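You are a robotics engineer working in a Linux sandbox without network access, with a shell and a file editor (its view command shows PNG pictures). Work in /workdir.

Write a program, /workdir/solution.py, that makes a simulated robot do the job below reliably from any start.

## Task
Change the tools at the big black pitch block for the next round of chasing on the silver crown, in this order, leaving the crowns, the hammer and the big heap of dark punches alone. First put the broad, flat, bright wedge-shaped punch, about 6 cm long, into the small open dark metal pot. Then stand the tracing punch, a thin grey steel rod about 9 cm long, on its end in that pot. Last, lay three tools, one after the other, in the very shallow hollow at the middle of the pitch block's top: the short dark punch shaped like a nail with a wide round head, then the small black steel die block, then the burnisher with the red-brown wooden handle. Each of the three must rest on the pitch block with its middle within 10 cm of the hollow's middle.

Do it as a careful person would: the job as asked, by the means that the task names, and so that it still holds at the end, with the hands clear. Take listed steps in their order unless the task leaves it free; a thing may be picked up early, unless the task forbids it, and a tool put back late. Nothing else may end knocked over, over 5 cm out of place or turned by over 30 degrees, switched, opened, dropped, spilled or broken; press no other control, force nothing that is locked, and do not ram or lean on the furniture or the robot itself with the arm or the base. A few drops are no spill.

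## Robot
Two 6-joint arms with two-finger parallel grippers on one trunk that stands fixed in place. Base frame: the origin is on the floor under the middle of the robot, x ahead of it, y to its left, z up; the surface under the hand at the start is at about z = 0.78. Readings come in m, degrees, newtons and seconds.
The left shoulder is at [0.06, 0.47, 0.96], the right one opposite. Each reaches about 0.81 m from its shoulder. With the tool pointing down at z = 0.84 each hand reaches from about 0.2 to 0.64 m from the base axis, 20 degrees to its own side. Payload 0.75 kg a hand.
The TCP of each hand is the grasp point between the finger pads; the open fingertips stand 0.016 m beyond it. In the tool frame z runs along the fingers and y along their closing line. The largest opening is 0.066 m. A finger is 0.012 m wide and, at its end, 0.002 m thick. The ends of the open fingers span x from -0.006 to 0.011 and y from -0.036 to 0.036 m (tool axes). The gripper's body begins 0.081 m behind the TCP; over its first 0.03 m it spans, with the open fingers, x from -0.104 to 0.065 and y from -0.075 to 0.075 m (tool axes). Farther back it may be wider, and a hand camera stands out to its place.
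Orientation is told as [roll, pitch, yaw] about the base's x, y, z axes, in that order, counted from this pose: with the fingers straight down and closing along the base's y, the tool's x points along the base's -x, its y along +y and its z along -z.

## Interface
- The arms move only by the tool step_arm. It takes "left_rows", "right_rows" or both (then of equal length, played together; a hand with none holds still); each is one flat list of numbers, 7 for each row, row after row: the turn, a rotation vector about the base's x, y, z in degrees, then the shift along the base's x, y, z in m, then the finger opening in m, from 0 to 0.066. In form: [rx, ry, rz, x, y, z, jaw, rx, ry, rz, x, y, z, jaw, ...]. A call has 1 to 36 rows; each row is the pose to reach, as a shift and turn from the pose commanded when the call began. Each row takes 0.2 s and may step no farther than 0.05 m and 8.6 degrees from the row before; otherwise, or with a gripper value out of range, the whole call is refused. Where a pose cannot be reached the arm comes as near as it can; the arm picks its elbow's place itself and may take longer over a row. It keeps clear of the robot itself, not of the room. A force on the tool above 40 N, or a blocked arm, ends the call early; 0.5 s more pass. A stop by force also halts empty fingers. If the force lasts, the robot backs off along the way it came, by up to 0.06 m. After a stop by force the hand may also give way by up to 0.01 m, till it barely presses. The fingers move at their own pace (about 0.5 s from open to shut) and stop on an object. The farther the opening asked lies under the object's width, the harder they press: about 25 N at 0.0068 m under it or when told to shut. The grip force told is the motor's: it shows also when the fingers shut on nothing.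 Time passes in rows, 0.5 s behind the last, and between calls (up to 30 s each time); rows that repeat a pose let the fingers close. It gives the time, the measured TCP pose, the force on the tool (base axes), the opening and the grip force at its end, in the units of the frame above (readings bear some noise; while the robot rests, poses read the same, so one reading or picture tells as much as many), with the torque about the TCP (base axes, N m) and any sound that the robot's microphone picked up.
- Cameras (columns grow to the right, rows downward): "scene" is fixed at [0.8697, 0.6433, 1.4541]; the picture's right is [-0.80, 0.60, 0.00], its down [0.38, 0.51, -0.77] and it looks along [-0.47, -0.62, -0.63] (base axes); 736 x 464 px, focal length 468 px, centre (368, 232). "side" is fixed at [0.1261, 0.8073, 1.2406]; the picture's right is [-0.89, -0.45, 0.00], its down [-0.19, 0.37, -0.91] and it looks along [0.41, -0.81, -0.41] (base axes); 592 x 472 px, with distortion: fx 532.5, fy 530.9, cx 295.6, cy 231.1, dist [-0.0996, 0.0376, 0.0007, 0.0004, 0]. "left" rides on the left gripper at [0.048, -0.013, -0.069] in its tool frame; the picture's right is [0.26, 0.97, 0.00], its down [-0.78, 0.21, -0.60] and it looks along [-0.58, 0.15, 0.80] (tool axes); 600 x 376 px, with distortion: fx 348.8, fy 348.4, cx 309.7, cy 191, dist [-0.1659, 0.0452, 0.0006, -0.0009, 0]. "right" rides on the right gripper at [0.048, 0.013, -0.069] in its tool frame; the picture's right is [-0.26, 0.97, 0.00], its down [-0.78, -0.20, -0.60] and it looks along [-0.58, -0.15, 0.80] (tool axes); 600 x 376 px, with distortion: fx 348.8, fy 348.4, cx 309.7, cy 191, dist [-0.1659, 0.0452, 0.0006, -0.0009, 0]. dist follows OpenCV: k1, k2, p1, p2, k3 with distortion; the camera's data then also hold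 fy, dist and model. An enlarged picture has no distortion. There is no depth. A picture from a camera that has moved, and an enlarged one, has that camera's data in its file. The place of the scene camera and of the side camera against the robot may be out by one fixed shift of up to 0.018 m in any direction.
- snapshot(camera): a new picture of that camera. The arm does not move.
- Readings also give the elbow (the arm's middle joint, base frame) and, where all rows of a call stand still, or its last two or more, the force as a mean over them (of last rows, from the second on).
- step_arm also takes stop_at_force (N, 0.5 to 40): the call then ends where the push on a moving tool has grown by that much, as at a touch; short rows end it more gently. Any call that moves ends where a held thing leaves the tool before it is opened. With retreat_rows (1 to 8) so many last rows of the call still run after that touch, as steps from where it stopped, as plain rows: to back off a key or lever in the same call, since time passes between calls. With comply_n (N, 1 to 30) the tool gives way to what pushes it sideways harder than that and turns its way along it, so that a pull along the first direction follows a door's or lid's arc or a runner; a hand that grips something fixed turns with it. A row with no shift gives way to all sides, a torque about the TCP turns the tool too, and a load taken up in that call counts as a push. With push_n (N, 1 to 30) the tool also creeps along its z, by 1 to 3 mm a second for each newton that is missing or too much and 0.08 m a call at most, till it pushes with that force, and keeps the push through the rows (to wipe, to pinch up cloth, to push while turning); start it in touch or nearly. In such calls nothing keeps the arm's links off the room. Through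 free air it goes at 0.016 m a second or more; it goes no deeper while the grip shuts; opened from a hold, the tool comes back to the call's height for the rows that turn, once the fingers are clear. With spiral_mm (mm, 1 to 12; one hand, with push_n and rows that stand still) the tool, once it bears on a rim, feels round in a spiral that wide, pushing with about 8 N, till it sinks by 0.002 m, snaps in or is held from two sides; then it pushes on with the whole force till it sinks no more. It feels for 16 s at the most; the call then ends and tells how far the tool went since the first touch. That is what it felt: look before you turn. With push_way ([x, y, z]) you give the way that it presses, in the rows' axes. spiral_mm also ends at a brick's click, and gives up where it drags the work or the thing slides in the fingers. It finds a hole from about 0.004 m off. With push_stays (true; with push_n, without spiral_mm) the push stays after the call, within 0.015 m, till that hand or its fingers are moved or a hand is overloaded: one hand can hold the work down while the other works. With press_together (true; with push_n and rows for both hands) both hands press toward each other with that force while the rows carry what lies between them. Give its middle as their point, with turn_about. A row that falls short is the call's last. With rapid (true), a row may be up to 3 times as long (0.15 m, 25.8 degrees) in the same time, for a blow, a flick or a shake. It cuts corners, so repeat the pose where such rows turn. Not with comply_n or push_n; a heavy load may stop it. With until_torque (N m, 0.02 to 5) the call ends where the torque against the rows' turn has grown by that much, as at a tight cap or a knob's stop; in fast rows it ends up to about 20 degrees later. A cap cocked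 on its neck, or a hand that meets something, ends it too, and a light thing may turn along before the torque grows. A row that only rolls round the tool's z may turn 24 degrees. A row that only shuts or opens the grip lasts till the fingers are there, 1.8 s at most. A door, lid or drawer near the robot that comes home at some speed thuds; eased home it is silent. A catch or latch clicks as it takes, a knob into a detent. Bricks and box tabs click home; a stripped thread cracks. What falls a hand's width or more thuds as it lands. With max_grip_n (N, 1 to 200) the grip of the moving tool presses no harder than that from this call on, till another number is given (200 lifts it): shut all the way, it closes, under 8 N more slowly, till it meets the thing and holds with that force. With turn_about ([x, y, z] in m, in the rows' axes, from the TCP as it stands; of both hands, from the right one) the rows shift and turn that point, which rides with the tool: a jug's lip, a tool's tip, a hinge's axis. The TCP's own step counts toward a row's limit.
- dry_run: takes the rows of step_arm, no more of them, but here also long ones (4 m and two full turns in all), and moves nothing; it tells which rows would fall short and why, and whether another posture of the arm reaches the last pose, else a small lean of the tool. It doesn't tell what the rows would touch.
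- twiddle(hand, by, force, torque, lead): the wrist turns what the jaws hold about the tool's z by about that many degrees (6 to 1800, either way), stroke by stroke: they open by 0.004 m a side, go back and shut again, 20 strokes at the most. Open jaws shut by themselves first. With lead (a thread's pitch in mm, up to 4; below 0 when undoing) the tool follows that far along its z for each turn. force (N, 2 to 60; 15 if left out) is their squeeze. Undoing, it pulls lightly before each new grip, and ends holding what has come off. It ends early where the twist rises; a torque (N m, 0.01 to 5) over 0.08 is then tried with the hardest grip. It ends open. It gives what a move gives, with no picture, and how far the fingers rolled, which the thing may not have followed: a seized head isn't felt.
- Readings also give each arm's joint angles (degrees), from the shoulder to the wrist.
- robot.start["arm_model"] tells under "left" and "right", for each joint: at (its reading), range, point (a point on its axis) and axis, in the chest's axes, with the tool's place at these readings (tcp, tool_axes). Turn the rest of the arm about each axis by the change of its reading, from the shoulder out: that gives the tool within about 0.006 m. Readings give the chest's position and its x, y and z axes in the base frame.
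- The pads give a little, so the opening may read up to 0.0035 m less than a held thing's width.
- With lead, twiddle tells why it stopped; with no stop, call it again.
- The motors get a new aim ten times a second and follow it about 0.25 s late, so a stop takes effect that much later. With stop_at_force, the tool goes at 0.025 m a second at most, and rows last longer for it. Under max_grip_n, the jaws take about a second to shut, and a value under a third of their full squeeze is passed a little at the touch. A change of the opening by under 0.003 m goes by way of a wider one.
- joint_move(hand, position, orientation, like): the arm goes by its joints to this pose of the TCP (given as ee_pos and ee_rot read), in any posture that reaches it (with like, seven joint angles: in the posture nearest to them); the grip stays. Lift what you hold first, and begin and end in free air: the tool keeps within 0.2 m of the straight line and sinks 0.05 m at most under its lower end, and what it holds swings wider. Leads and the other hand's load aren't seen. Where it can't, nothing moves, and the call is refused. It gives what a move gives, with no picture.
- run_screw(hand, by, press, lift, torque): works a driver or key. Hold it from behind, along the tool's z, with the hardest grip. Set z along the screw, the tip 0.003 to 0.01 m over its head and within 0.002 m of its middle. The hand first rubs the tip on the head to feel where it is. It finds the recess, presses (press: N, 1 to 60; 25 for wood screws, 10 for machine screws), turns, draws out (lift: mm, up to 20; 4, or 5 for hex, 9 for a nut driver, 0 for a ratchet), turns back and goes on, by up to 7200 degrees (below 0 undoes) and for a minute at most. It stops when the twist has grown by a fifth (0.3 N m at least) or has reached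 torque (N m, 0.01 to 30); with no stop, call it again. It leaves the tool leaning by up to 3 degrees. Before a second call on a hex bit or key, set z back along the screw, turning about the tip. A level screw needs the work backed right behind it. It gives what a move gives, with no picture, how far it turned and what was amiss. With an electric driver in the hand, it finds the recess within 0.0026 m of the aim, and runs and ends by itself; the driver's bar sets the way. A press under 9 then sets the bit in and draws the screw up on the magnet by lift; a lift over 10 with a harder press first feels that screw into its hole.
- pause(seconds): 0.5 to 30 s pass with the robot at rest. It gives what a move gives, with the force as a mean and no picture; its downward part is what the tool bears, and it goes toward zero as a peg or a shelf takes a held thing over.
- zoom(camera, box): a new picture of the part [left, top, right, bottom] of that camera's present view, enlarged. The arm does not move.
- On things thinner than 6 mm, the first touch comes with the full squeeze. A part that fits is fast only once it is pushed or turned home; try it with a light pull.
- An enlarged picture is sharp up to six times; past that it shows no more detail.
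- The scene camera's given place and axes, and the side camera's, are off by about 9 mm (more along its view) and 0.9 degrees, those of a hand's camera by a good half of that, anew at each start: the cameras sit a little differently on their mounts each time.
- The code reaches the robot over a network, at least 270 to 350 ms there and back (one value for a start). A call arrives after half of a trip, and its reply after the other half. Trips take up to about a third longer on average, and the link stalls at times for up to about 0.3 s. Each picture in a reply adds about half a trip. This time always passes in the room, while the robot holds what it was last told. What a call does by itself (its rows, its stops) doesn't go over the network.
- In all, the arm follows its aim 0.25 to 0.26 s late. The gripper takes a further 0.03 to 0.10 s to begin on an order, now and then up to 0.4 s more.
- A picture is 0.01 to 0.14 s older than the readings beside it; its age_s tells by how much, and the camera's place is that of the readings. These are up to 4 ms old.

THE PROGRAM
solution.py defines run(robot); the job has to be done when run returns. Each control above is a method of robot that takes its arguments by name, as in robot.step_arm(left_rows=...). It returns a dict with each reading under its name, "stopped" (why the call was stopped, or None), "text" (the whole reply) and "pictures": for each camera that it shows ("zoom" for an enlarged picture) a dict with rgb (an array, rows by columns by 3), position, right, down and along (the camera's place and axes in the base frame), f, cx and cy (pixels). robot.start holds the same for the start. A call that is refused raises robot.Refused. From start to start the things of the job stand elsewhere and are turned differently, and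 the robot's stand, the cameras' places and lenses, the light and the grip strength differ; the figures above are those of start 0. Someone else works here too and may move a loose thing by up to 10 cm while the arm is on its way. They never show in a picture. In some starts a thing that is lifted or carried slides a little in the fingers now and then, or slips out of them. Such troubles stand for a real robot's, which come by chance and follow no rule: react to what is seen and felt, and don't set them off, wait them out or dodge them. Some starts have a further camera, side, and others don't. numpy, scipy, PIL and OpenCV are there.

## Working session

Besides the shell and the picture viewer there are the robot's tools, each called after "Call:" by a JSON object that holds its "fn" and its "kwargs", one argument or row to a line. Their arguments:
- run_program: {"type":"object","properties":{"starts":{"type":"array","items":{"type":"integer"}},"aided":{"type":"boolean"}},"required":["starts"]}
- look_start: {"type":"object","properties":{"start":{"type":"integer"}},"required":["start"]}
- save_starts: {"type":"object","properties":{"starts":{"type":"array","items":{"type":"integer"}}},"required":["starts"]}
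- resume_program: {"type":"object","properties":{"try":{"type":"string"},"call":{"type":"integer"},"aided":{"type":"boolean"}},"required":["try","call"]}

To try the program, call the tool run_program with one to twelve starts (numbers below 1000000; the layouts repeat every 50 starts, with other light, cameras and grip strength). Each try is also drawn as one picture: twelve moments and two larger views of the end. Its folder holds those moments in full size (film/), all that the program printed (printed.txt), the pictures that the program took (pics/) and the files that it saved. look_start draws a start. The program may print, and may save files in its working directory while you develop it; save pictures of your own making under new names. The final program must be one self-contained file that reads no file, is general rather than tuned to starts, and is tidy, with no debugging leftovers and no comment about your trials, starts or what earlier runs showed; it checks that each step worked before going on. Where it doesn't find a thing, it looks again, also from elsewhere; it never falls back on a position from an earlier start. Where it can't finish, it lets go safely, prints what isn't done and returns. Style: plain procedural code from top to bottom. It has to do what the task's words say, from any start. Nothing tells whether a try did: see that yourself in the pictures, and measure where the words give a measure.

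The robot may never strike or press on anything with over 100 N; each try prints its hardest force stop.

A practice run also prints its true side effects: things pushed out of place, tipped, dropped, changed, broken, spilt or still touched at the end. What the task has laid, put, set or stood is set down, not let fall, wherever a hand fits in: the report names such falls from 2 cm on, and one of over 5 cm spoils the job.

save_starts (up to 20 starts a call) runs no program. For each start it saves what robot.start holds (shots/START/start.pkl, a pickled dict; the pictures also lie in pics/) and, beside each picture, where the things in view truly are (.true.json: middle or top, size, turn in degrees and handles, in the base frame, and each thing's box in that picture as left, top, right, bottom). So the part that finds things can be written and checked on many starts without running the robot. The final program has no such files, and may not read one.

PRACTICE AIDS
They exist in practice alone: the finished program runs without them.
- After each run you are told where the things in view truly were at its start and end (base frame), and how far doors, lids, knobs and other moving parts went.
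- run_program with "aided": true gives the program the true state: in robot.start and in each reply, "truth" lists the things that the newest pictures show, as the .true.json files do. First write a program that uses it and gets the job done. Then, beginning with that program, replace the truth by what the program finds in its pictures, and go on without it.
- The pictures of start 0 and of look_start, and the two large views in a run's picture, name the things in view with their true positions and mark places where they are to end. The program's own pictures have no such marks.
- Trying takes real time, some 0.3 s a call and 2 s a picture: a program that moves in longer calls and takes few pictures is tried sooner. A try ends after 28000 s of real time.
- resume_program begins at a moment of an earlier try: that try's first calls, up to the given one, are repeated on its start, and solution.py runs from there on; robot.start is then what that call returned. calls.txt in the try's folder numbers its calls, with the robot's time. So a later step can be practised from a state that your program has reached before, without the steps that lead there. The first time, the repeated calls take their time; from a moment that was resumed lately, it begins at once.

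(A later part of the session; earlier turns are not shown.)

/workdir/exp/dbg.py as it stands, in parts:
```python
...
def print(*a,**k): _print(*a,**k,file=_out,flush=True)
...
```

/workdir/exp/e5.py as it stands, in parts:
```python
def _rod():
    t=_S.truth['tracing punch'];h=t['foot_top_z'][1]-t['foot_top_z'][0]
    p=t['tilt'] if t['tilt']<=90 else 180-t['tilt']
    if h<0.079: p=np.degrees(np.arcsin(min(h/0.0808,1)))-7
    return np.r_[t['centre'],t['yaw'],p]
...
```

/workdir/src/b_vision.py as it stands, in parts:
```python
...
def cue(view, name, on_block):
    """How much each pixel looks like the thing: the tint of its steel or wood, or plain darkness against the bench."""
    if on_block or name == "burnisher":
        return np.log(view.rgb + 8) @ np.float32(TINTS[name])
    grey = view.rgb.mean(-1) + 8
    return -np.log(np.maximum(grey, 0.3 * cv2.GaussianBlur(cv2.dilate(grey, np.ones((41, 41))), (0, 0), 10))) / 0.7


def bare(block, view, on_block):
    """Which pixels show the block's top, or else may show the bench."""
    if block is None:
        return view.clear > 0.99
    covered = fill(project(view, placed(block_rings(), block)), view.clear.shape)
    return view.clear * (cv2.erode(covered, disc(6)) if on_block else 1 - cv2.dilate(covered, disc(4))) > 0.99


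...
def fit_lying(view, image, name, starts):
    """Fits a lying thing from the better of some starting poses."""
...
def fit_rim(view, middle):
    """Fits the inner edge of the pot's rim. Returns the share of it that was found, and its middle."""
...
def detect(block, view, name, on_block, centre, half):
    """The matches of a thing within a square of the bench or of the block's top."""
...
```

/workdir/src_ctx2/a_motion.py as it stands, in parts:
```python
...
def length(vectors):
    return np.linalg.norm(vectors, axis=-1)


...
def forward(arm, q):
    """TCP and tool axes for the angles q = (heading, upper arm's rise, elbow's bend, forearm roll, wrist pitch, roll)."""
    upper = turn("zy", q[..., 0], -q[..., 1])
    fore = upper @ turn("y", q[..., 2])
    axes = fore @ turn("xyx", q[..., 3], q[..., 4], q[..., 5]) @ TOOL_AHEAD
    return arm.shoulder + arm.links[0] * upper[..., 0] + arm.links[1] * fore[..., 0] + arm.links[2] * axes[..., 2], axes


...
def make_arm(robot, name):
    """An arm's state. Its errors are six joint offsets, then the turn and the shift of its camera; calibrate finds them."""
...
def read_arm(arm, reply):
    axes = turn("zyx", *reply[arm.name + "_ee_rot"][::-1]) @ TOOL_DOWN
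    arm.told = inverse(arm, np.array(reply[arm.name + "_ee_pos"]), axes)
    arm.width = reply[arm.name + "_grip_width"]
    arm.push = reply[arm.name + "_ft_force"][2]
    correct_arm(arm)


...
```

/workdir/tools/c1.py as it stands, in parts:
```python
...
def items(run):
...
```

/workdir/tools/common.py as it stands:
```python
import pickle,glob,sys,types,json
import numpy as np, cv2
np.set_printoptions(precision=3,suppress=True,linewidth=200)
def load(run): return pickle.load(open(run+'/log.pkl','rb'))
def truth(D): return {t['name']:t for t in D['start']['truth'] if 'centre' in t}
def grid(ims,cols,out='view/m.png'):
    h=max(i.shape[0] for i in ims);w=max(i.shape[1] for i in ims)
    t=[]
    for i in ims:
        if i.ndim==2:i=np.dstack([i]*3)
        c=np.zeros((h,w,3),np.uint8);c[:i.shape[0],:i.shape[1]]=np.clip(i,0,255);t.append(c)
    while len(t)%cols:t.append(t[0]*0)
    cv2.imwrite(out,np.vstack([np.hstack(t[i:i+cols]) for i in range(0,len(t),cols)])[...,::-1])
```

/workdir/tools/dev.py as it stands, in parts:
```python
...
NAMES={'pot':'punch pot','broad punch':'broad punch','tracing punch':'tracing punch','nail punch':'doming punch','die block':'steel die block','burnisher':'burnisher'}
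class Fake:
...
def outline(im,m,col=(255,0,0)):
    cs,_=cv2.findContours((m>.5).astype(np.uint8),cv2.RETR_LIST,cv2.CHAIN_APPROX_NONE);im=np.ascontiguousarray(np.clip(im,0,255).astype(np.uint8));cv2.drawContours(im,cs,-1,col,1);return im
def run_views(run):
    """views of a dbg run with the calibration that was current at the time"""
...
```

```bash
cd /workdir && python - <<'E'
import sys,re;sys.path.insert(0,'tools')
from dev import *
V,block,D=run_views('018_start61')
for n in (60,72,91,103):
    v=V[n];c=np.r_[v.truth['punch pot']['centre'][:2],.835]
    m=detect(None,v,'pot',False,c,.02)[0]
    print(n,v.arm.errors,(m.pose[:3]-c)*1000,(length(m.pose[:3]-v.pos)-length(c-v.pos))*1000)
print(V[max(k for k in V if V[k].arm.name=='left')].arm.errors)
E
grep INHAND runs/018_start6*/trace.txt | grep -v 'w 2[0-9]' | grep -E 'broad|tracing' | cut -c10-120
```

```text
60 [ 1.019  0.156 -0.223 -2.664  1.361  6.068  0.165  0.054  0.09   0.181  0.031  0.251] [-2.167  1.541  2.428] -3.36267330109144
72 [ 1.033  0.067 -0.277 -2.678  1.412  6.041  0.166  0.047  0.098  0.177  0.009  0.299] [-2.66   2.288  1.196] -1.8054942313578959
91 [ 0.956  0.008 -0.376 -2.65   1.55   6.139  0.106  0.013  0.094  0.221  0.014  0.776] [-2.34   0.075  2.44 ] -3.1307690517034525
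103 [ 0.96   0.011 -0.322 -2.641  1.498  6.144  0.107  0.01   0.091  0.222  0.022  0.727] [-2.999  1.322  0.212] -0.8571825189156723
[ 0.954 -0.031 -0.343 -2.608  1.493  6.361  0.12  -0.093 -0.032  0.873  0.326  1.039]
start60/trace.txt:   INHAND broad punch #59 [-12.7   0.9  26.4] believed [-13.2  -0.   24.8] w 15.5 
start60/trace.txt:   INHAND broad punch #60 [-15.8  -4.2  27.2] believed [-13.2  -0.   24.8] w 15.5 SLID
start60/trace.txt:   INHAND tracing punch #91 [-16.8   1.   37.1] believed [-16.7   0.   34.9] w 9.5 
start60/trace.txt:   INHAND tracing punch #92 [-19.1  -3.1  38.4] believed [-16.7   0.   34.9] w 9.5 SLID
start61/trace.txt:   INHAND broad punch #58 [-12.4   0.1  24.9] believed [-13.1   0.   25.6] w 15.4 
start61/trace.txt:   INHAND broad punch #59 [-13.5  -0.9  31.8] believed [-13.1   0.   25.6] w 15.2 SLID
start61/trace.txt:   INHAND tracing punch #89 [-18.4   0.8  37.7] believed [-17.7   0.   35.2] w 9.3 
start61/trace.txt:   INHAND tracing punch #90 [-21.9  -3.   45.1] believed [-17.7   0.   35.2] w 9.3 SLID
start62/trace.txt:   INHAND broad punch #58 [-13.    2.6  26.8] believed [-14.5   0.   25.9] w 15.5 
start62/trace.txt:   INHAND broad punch #59 [-13.3  -4.3  31.8] believed [-14.5   0.   25.9] w 15.5 SLID
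start62/trace.txt:   INHAND tracing punch #91 [-15.9   0.8  36.6] believed [-16.8   0.   35.3] w 9.4 
start62/trace.txt:   INHAND tracing punch #92 [-15.7  -3.4  43.5] believed [-16.8   0.   35.3] w 9.4 SLID
start62/trace.txt:   INHAND tracing punch #94 [-12.4  -5.5  42.2] believed [-16.8   0.   35.3] w 9.4 SLID
start62/trace.txt:   INHAND tracing punch #96 [-16.4  -2.6  43.2] believed [-16.8   0.   35.3] w 9.4 SLID
start63/trace.txt:   INHAND broad punch #58 [-12.2  -0.7  26. ] believed [-11.9   0.   25.9] w 13.6 
start63/trace.txt:   INHAND tracing punch #89 [-17.   -1.7  36. ] believed [-15.7   0.   35.8] w 9.7 
start64/trace.txt:   INHAND broad punch #59 [-14.2   6.8  28.2] believed [-12.6  -0.   25. ] w 15.4 
start64/trace.txt:   INHAND broad punch #60 [-9.6 -4.8 34.4] believed [-12.6  -0.   25. ] w 15.4 SLID
start64/trace.txt:   INHAND tracing punch #90 [-16.8   5.4  38.6] believed [-16.1   0.   35.1] w 9.2 
start64/trace.txt:   INHAND tracing punch #91 [-13.5  -7.1  46. ] believed [-16.1   0.   35.1] w 9.2 SLID
start65/trace.txt:   INHAND broad punch #58 [-14.6  -1.6  27. ] believed [-13.2   0.   25.6] w 15.2 
start65/trace.txt:   INHAND tracing punch #90 [-16.3  -3.1  36.3] believed [-15.5   0.   35.7] w 9.4 
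start66/trace.txt:   INHAND broad punch #57 [-9.6 -1.  28. ] believed [-13.8  -0.   26. ] w 15.3 
start66/trace.txt:   INHAND broad punch #58 [-18.6  -2.5  26.8] believed [-13.8  -0.   26. ] w 15.3 SLID
start66/trace.txt:   INHAND tracing punch #89 [-10.1  -0.8  35.8] believed [-14.6  -0.   35. ] w 9.5 
start66/trace.txt:   INHAND tracing punch #90 [-19.6  -4.4  35.6] believed [-14.6  -0.   35. ] w 9.5 SLID
start67/trace.txt:   INHAND broad punch #59 [-13.1  -2.4  24. ] believed [-14.7  -0.   23.9] w 15.4 
start67/trace.txt:   INHAND broad punch #60 [-16.4   6.   24.7] believed [-14.7  -0.   23.9] w 15.4 SLID
start67/trace.txt:   INHAND tracing punch #91 [-18.   -1.7  32.2] believed [-18.4  -0.   31.1] w 9.2 
start67/trace.txt:   INHAND tracing punch #92 [-17.8  -5.7  38. ] believed [-18.4  -0.   31.1] w 9.2 SLID
start68/trace.txt:   INHAND broad punch #58 [-12.4  -3.9  27.2] believed [-13.5   0.   26.4] w 14.1 
start68/trace.txt:   INHAND broad punch #59 [-15.5   2.1  25.1] believed [-13.5   0.   26.4] w 13.3 SLID
start68/trace.txt:   INHAND tracing punch #92 [-19.2  -5.8  36.4] believed [-16.2  -0.   35.4] w 9.5 
start68/trace.txt:   INHAND tracing punch #93 [-20.6   2.   35. ] believed [-16.2  -0.   35.4] w 9.4 SLID
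start69/trace.txt:   INHAND broad punch #58 [-11.7   3.1  27.9] believed [-12.4  -0.   26.3] w 13.7 
start69/trace.txt:   INHAND broad punch #61 [-12.3  -1.1  28.8] believed [-12.4  -0.   26.3] w 13.7 SLID
start69/trace.txt:   INHAND tracing punch #90 [-15.4   2.4  37.7] believed [-15.   -0.   35.8] w 9.3 
start69/trace.txt:   INHAND tracing punch #91 [-16.   -1.1  39.3] believed [-15.   -0.   35.8] w 9.3 SLID
```

```bash
cd /workdir && cat > tools/inhand.py <<'E'
import sys,re;sys.path.insert(0,'tools')
from dev import *
# where the held punch truly is against the pot as the camera sees it, in the tool frame
for run in sys.argv[1:]:
    V,block,D=run_views(run);out=[]
    for n,v in V.items():
        h=v.arm.held
        if not h or h.name not in('broad punch','tracing punch') or 'punch pot' not in v.truth or NAMES[h.name] not in v.truth: continue
        c=np.r_[v.truth['punch pot']['centre'][:2],.835]
        if length(c-v.pos)>.3: continue
        share,mid=fit_rim(v,c);share,mid=fit_rim(v,mid)
        if share<.3: continue
        pos,axes=forward(v.arm,v.told+v.arm.errors[:6])
        e=((v.truth[NAMES[h.name]]['centre']-c+mid)-pos)@axes-h.pos
        out.append('%s#%d cal%s rest%s'%(h.name[:5],n,np.round((c-mid)@axes*1000,1),np.round(e*1000,1)))
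    print(run[-2:],' | '.join(out))
E
python tools/inhand.py 018_start6{0,1,2,3,4,5,6,7,8,9}
```

```text
60 broad#61 cal[ 1.2 -2.7  0.2] rest[-1.6 -0.6  2.7] | traci#93 cal[ 0.8 -2.3 -0.2] rest[-1.6 -0.6  3.9]
61 broad#60 cal[-0.   0.7  3.3] rest[ 0.1 -0.5  3.5] | traci#91 cal[-0.6 -1.1  3.1] rest[-2.8 -1.6  6.8]
62 broad#60 cal[ 2.7 -3.3  3.6] rest[-1.1 -2.2  2.1] | traci#93 cal[ 2.2 -1.   5.4] rest[-0.5 -3.1  2.6]
63 broad#60 cal[0.7 0.4 1.8] rest[-1.3 -0.1 -1. ] | traci#91 cal[-0.3  0.5 -0.5] rest[-1.6  0.1  2.1]
64 broad#61 cal[ 5.3 -4.7  7.2] rest[-1.1 -0.4  2.9] | traci#92 cal[ 4.5 -4.5  8. ] rest[-0.6 -3.   3.6]
65 broad#60 cal[ 0.1 -0.4 -0.7] rest[-3.2 -0.6  2.5] | traci#92 cal[ 0.  -0.1 -0.9] rest[-2.8 -2.2  1.9]
66 broad#59 cal[-2.2 -1.8 -2.2] rest[-0.9 -0.2  2.9] | traci#91 cal[-1.7 -2.2 -2.8] rest[-2.2 -1.9  3.9]
67 broad#61 cal[-0.6  4.4 -1.7] rest[-0.7  0.9  1.7] | traci#93 cal[ 2.5 -5.2 -0.5] rest[-1.2 -0.5  7.1]
68 broad#60 cal[-1.9  2.2 -3.4] rest[0.3 0.7 2. ] | traci#94 cal[-1.3  2.6 -3.5] rest[-2.7  0.5  3.3]
69 broad#60 cal[0.4 0.4 9.8] rest[ 2.4 -0.6 -6.6] | traci#92 cal[ 1.9 -1.1  1.9] rest[-0.8 -0.4  2.5]
```

```bash
cd /workdir && grep -h -B1 -A3 STOP runs/018_start6*/trace.txt | cut -c1-260; python - <<'E'
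import sys,re;sys.path.insert(0,'tools')
from dev import *
rows=[]
for run in sorted(glob.glob('runs/018_*')):
    D=load(run)
    for l in D['log']:
        if l['kind']=='step_arm':
            for h in('left','right'):
                r=l['r'];rows.append((r[h+'_joint angles'][3],np.linalg.norm(r[h+'_ft_force']),h=='left'))
            if r['stopped']: print(run,l['n'],r['stopped'],r['right_joint angles'],r['right_ft_force'],r['right_ee_pos'])
a=np.array(rows)
for lo in range(15,125,8):
    s=a[(a[:,0]>=lo)&(a[:,0]<lo+8)]
    if len(s): print(lo,len(s),np.percentile(s[:,1],[50,90,100]))
E
```

```text
   INHAND burnisher #197 [-12.    3.2  19.1] believed [-15.    0.   19.7] w 17.2 SLID
   STOP 197 stopped in row 12 (right hand): the force on the tool passed its limit at 40 N (the readings are from after the stop); the commanded pose is now the measured one
The right arm stopped: stopped in row 12 (right hand): the force on the tool passed its limit at 40 N (the readings are from after the stop); the commanded pose is now the measured one
   STOP 200 stopped in row 6 (right hand): the force on the tool passed its limit at 40 N (the readings are from after the stop); the commanded pose is now the measured one
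The right arm stopped: stopped in row 6 (right hand): the force on the tool passed its limit at 40 N (the readings are from after the stop); the commanded pose is now the measured one
#203 t  389  carry -> True aim [535.4 -95.5 916.6] miss [ 0.2  0.1 -5.1] w 17.2 held [553.6 -90.5 895.2] y15 t1 | true [550. -91. 896.] y18 t3 #203 (cpu 0.0)
#211 t  398  feel_down -> True aim [535.4 -95.5 866.6] miss [ 1.4  1.1 16.7] tilt 12 head 15 y.z 0.00 x.z -0.21 held [555.1 -89.4 867.3] y15 t-1 | true [552. -89. 868.] y18 t2 #211 (cpu 0.0)
runs/018_start67 197 stopped in row 12 (right hand): the force on the tool passed its limit at 40 N (the readings are from after the stop); the commanded pose is now the measured one [27.7, 52.1, 0.0, 36.1, -8.6, 83.4, 49.3] [-30.1, -16.5, -6.7] [0.607, -0.2163, 0.911]
runs/018_start67 200 stopped in row 6 (right hand): the force on the tool passed its limit at 40 N (the readings are from after the stop); the commanded pose is now the measured one [32.1, 51.9, 0.0, 37.2, -7.1, 81.8, 39.6] [-19.0, -12.6, -4.5] [0.585, -0.1697, 0.9067]
23 2 [30.013 30.786 30.979]
31 53 [25.861 34.115 38.241]
39 360 [10.065 30.823 39.675]
47 186 [ 9.776 28.257 32.479]
55 177 [ 9.079 24.948 29.76 ]
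63 84 [13.391 24.693 28.051]
71 130 [ 7.599 19.269 24.901]
79 183 [ 7.128 18.754 22.203]
87 138 [11.215 19.58  21.562]
95 100 [11.895 18.157 19.159]
103 34 [ 7.164 14.022 15.362]
111 1762 [ 1.14   7.176 16.938]
119 57 [ 6.904 13.342 16.493]
```

```bash
cd /workdir && cat > tools/lastviews.py <<'E'
import sys,re;sys.path.insert(0,'tools')
from dev import *
ims=[]
for run in sys.argv[1:]:
    V,block,D=run_views(run);n=max(V);v=V[n];im=np.ascontiguousarray(255*(np.clip(v.rgb,0,255)/255)**.7)
    t=v.truth.get('burnisher',{});cv2.putText(im,'%s %d'%(run[-3:],n),(3,14),0,.5,(255,0,0),1);ims.append(im)
    if t: print(run,np.round((np.array(t['centre'])-block[:3])*1000),t['yaw'],t.get('tilt'),t.get('foot_top_z'))
grid(ims,2)
E
python tools/lastviews.py 018_start6{1,2,3,5,6,8}; python - <<'E'
import sys,re;sys.path.insert(0,'tools')
from dev import *
D=load('runs/018_start67');rb=Fake(D['start']);a=make_arm(rb,'right')
for l in D['log']:
    if l['kind']=='step_arm' and l['n'] in(197,200): read_arm(a,l['r']);print(a.told,l['r']['right_joint angles'],a.links)
E
```

```text
018_start61 [ -2. -58. 862.] 15.0 8 [0.841, 0.884]
018_start62 [  4. -64. 861.] -165.0 1 [0.85, 0.872]
018_start63 [ -2. -59. 862.] 15.0 8 [0.841, 0.884]
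018_start65 [  8. -62. 862.] 31.0 8 [0.841, 0.882]
018_start66 [  1. -59. 862.] 15.0 8 [0.84, 0.883]
018_start68 [-31. -62. 871.] 15.0 8 [0.85, 0.891]
[27.718 26.673 24.928 -8.623 83.355 49.315] [27.7, 52.1, 0.0, 36.1, -8.6, 83.4, 49.3] [0.306 0.3   0.2  ]
[32.085 26.864 26.044 -7.076 81.732 39.616] [32.1, 51.9, 0.0, 37.2, -7.1, 81.8, 39.6] [0.306 0.3   0.2  ]
```

View /workdir/view/m.png

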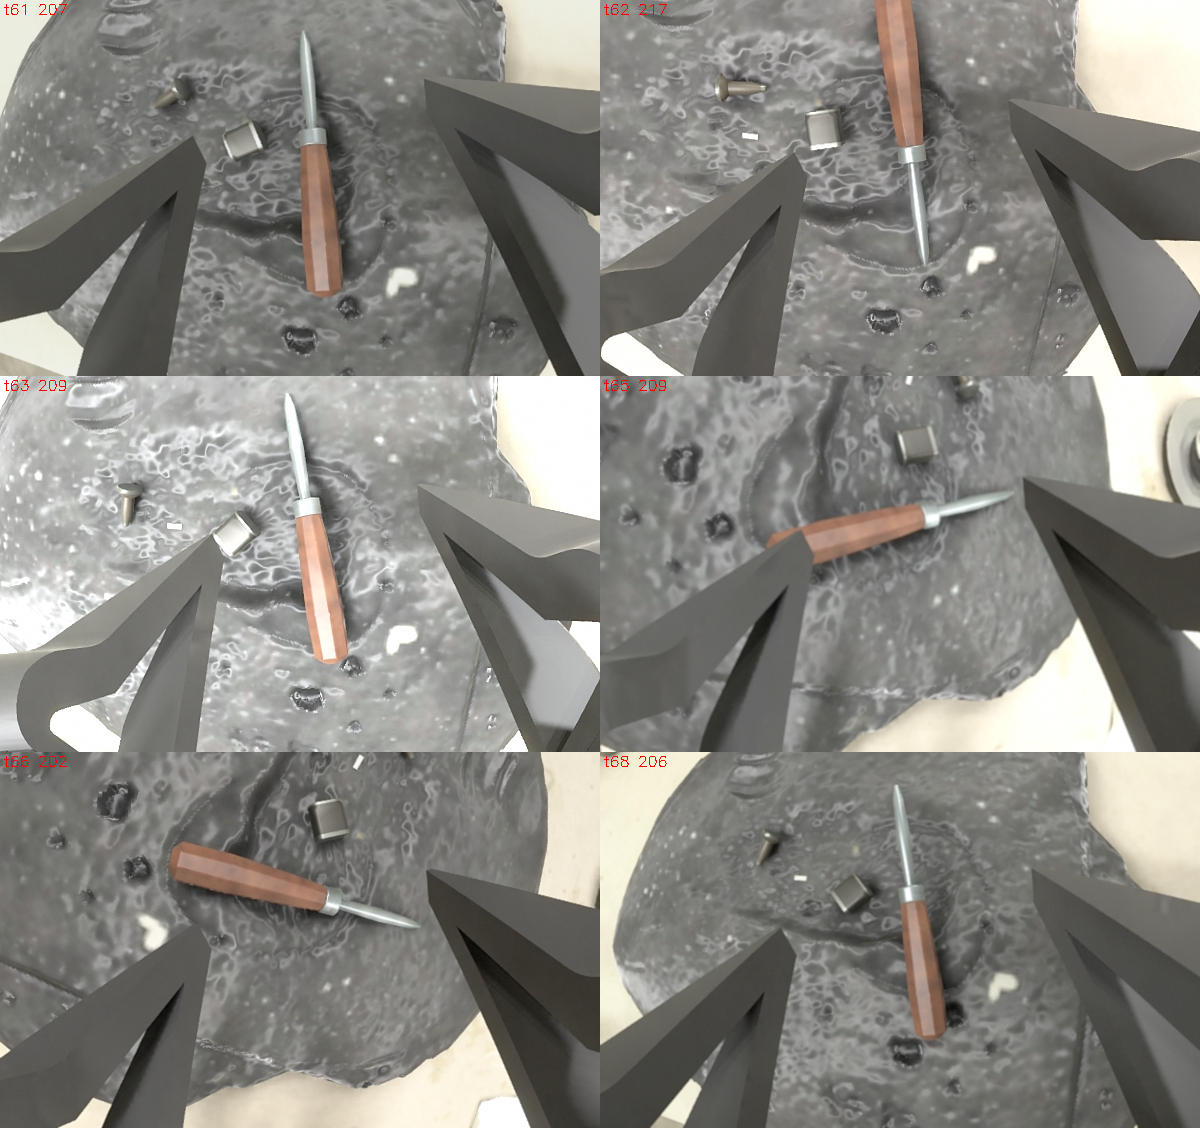

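```bash
cd /workdir && python - <<'E'
import sys,re;sys.path.insert(0,'tools')
from dev import *
ims=[]
for run,n in(('62',93),('67',93),('68',60),('69',60),('61',60),('64',92)):
    V,block,D=run_views('018_start'+run);v=V[n];c=np.r_[v.truth['punch pot']['centre'][:2],.835]
    image=np.where(bare(block,v,False),cue(v,'pot',False),np.float32('nan'))
    m=fit_lying(v,image,'pot',[np.r_[c,0]]);print(run,m.score,m.seen,m.pose,fit_rim(v,m.pose[:3]),fit_rim(v,c),[ (k.score,k.alone) for k in detect(block,v,'pot',False,c,.02)])
    ims.append(outline(v.rgb,np.isfinite(image)))
grid(ims,2)
E
```

```text
62 0.710077707364242 0.9998820615638636 [ 0.695  0.376  0.82  -2.55 ] (0.0, array([0.558, 0.502, 1.041])) (np.float64(0.6777777777777778), array([0.685, 0.385, 0.837])) [(np.float64(0.6946946877614408), 0.0)]
67 0.8355268836021423 0.34958217270194986 [0.512 0.371 0.833 3.719] (np.float64(0.4111111111111111), array([0.512, 0.372, 0.833])) (np.float64(0.4111111111111111), array([0.512, 0.372, 0.833])) []
68 0.7378270030021667 0.4331977818853974 [0.784 0.409 0.835 2.748] (np.float64(0.43333333333333335), array([0.787, 0.408, 0.834])) (np.float64(0.43333333333333335), array([0.786, 0.408, 0.834])) []
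69 0.6455974909580181 0.7253516432237851 [0.547 0.391 0.849 3.774] (np.float64(0.5222222222222223), array([0.553, 0.387, 0.842])) (np.float64(0.5444444444444444), array([0.554, 0.387, 0.841])) [(np.float64(0.6448637843132019), np.float64(0.5222222222222223))]
61 0.6109187006950378 0.6086671903639697 [ 0.742  0.41   0.844 14.052] (np.float64(0.4888888888888889), array([0.748, 0.408, 0.837])) (np.float64(0.4888888888888889), array([0.748, 0.408, 0.838])) [(np.float64(0.6065132978042905), np.float64(0.4777777777777778))]
64 0.7494460537910502 1.0 [ 0.641  0.353  0.821 12.741] (np.float64(0.7888888888888889), array([0.634, 0.363, 0.837])) (np.float64(0.7666666666666667), array([0.634, 0.363, 0.836])) [(np.float64(0.7004156388424654), np.float64(0.7888888888888889))]
```

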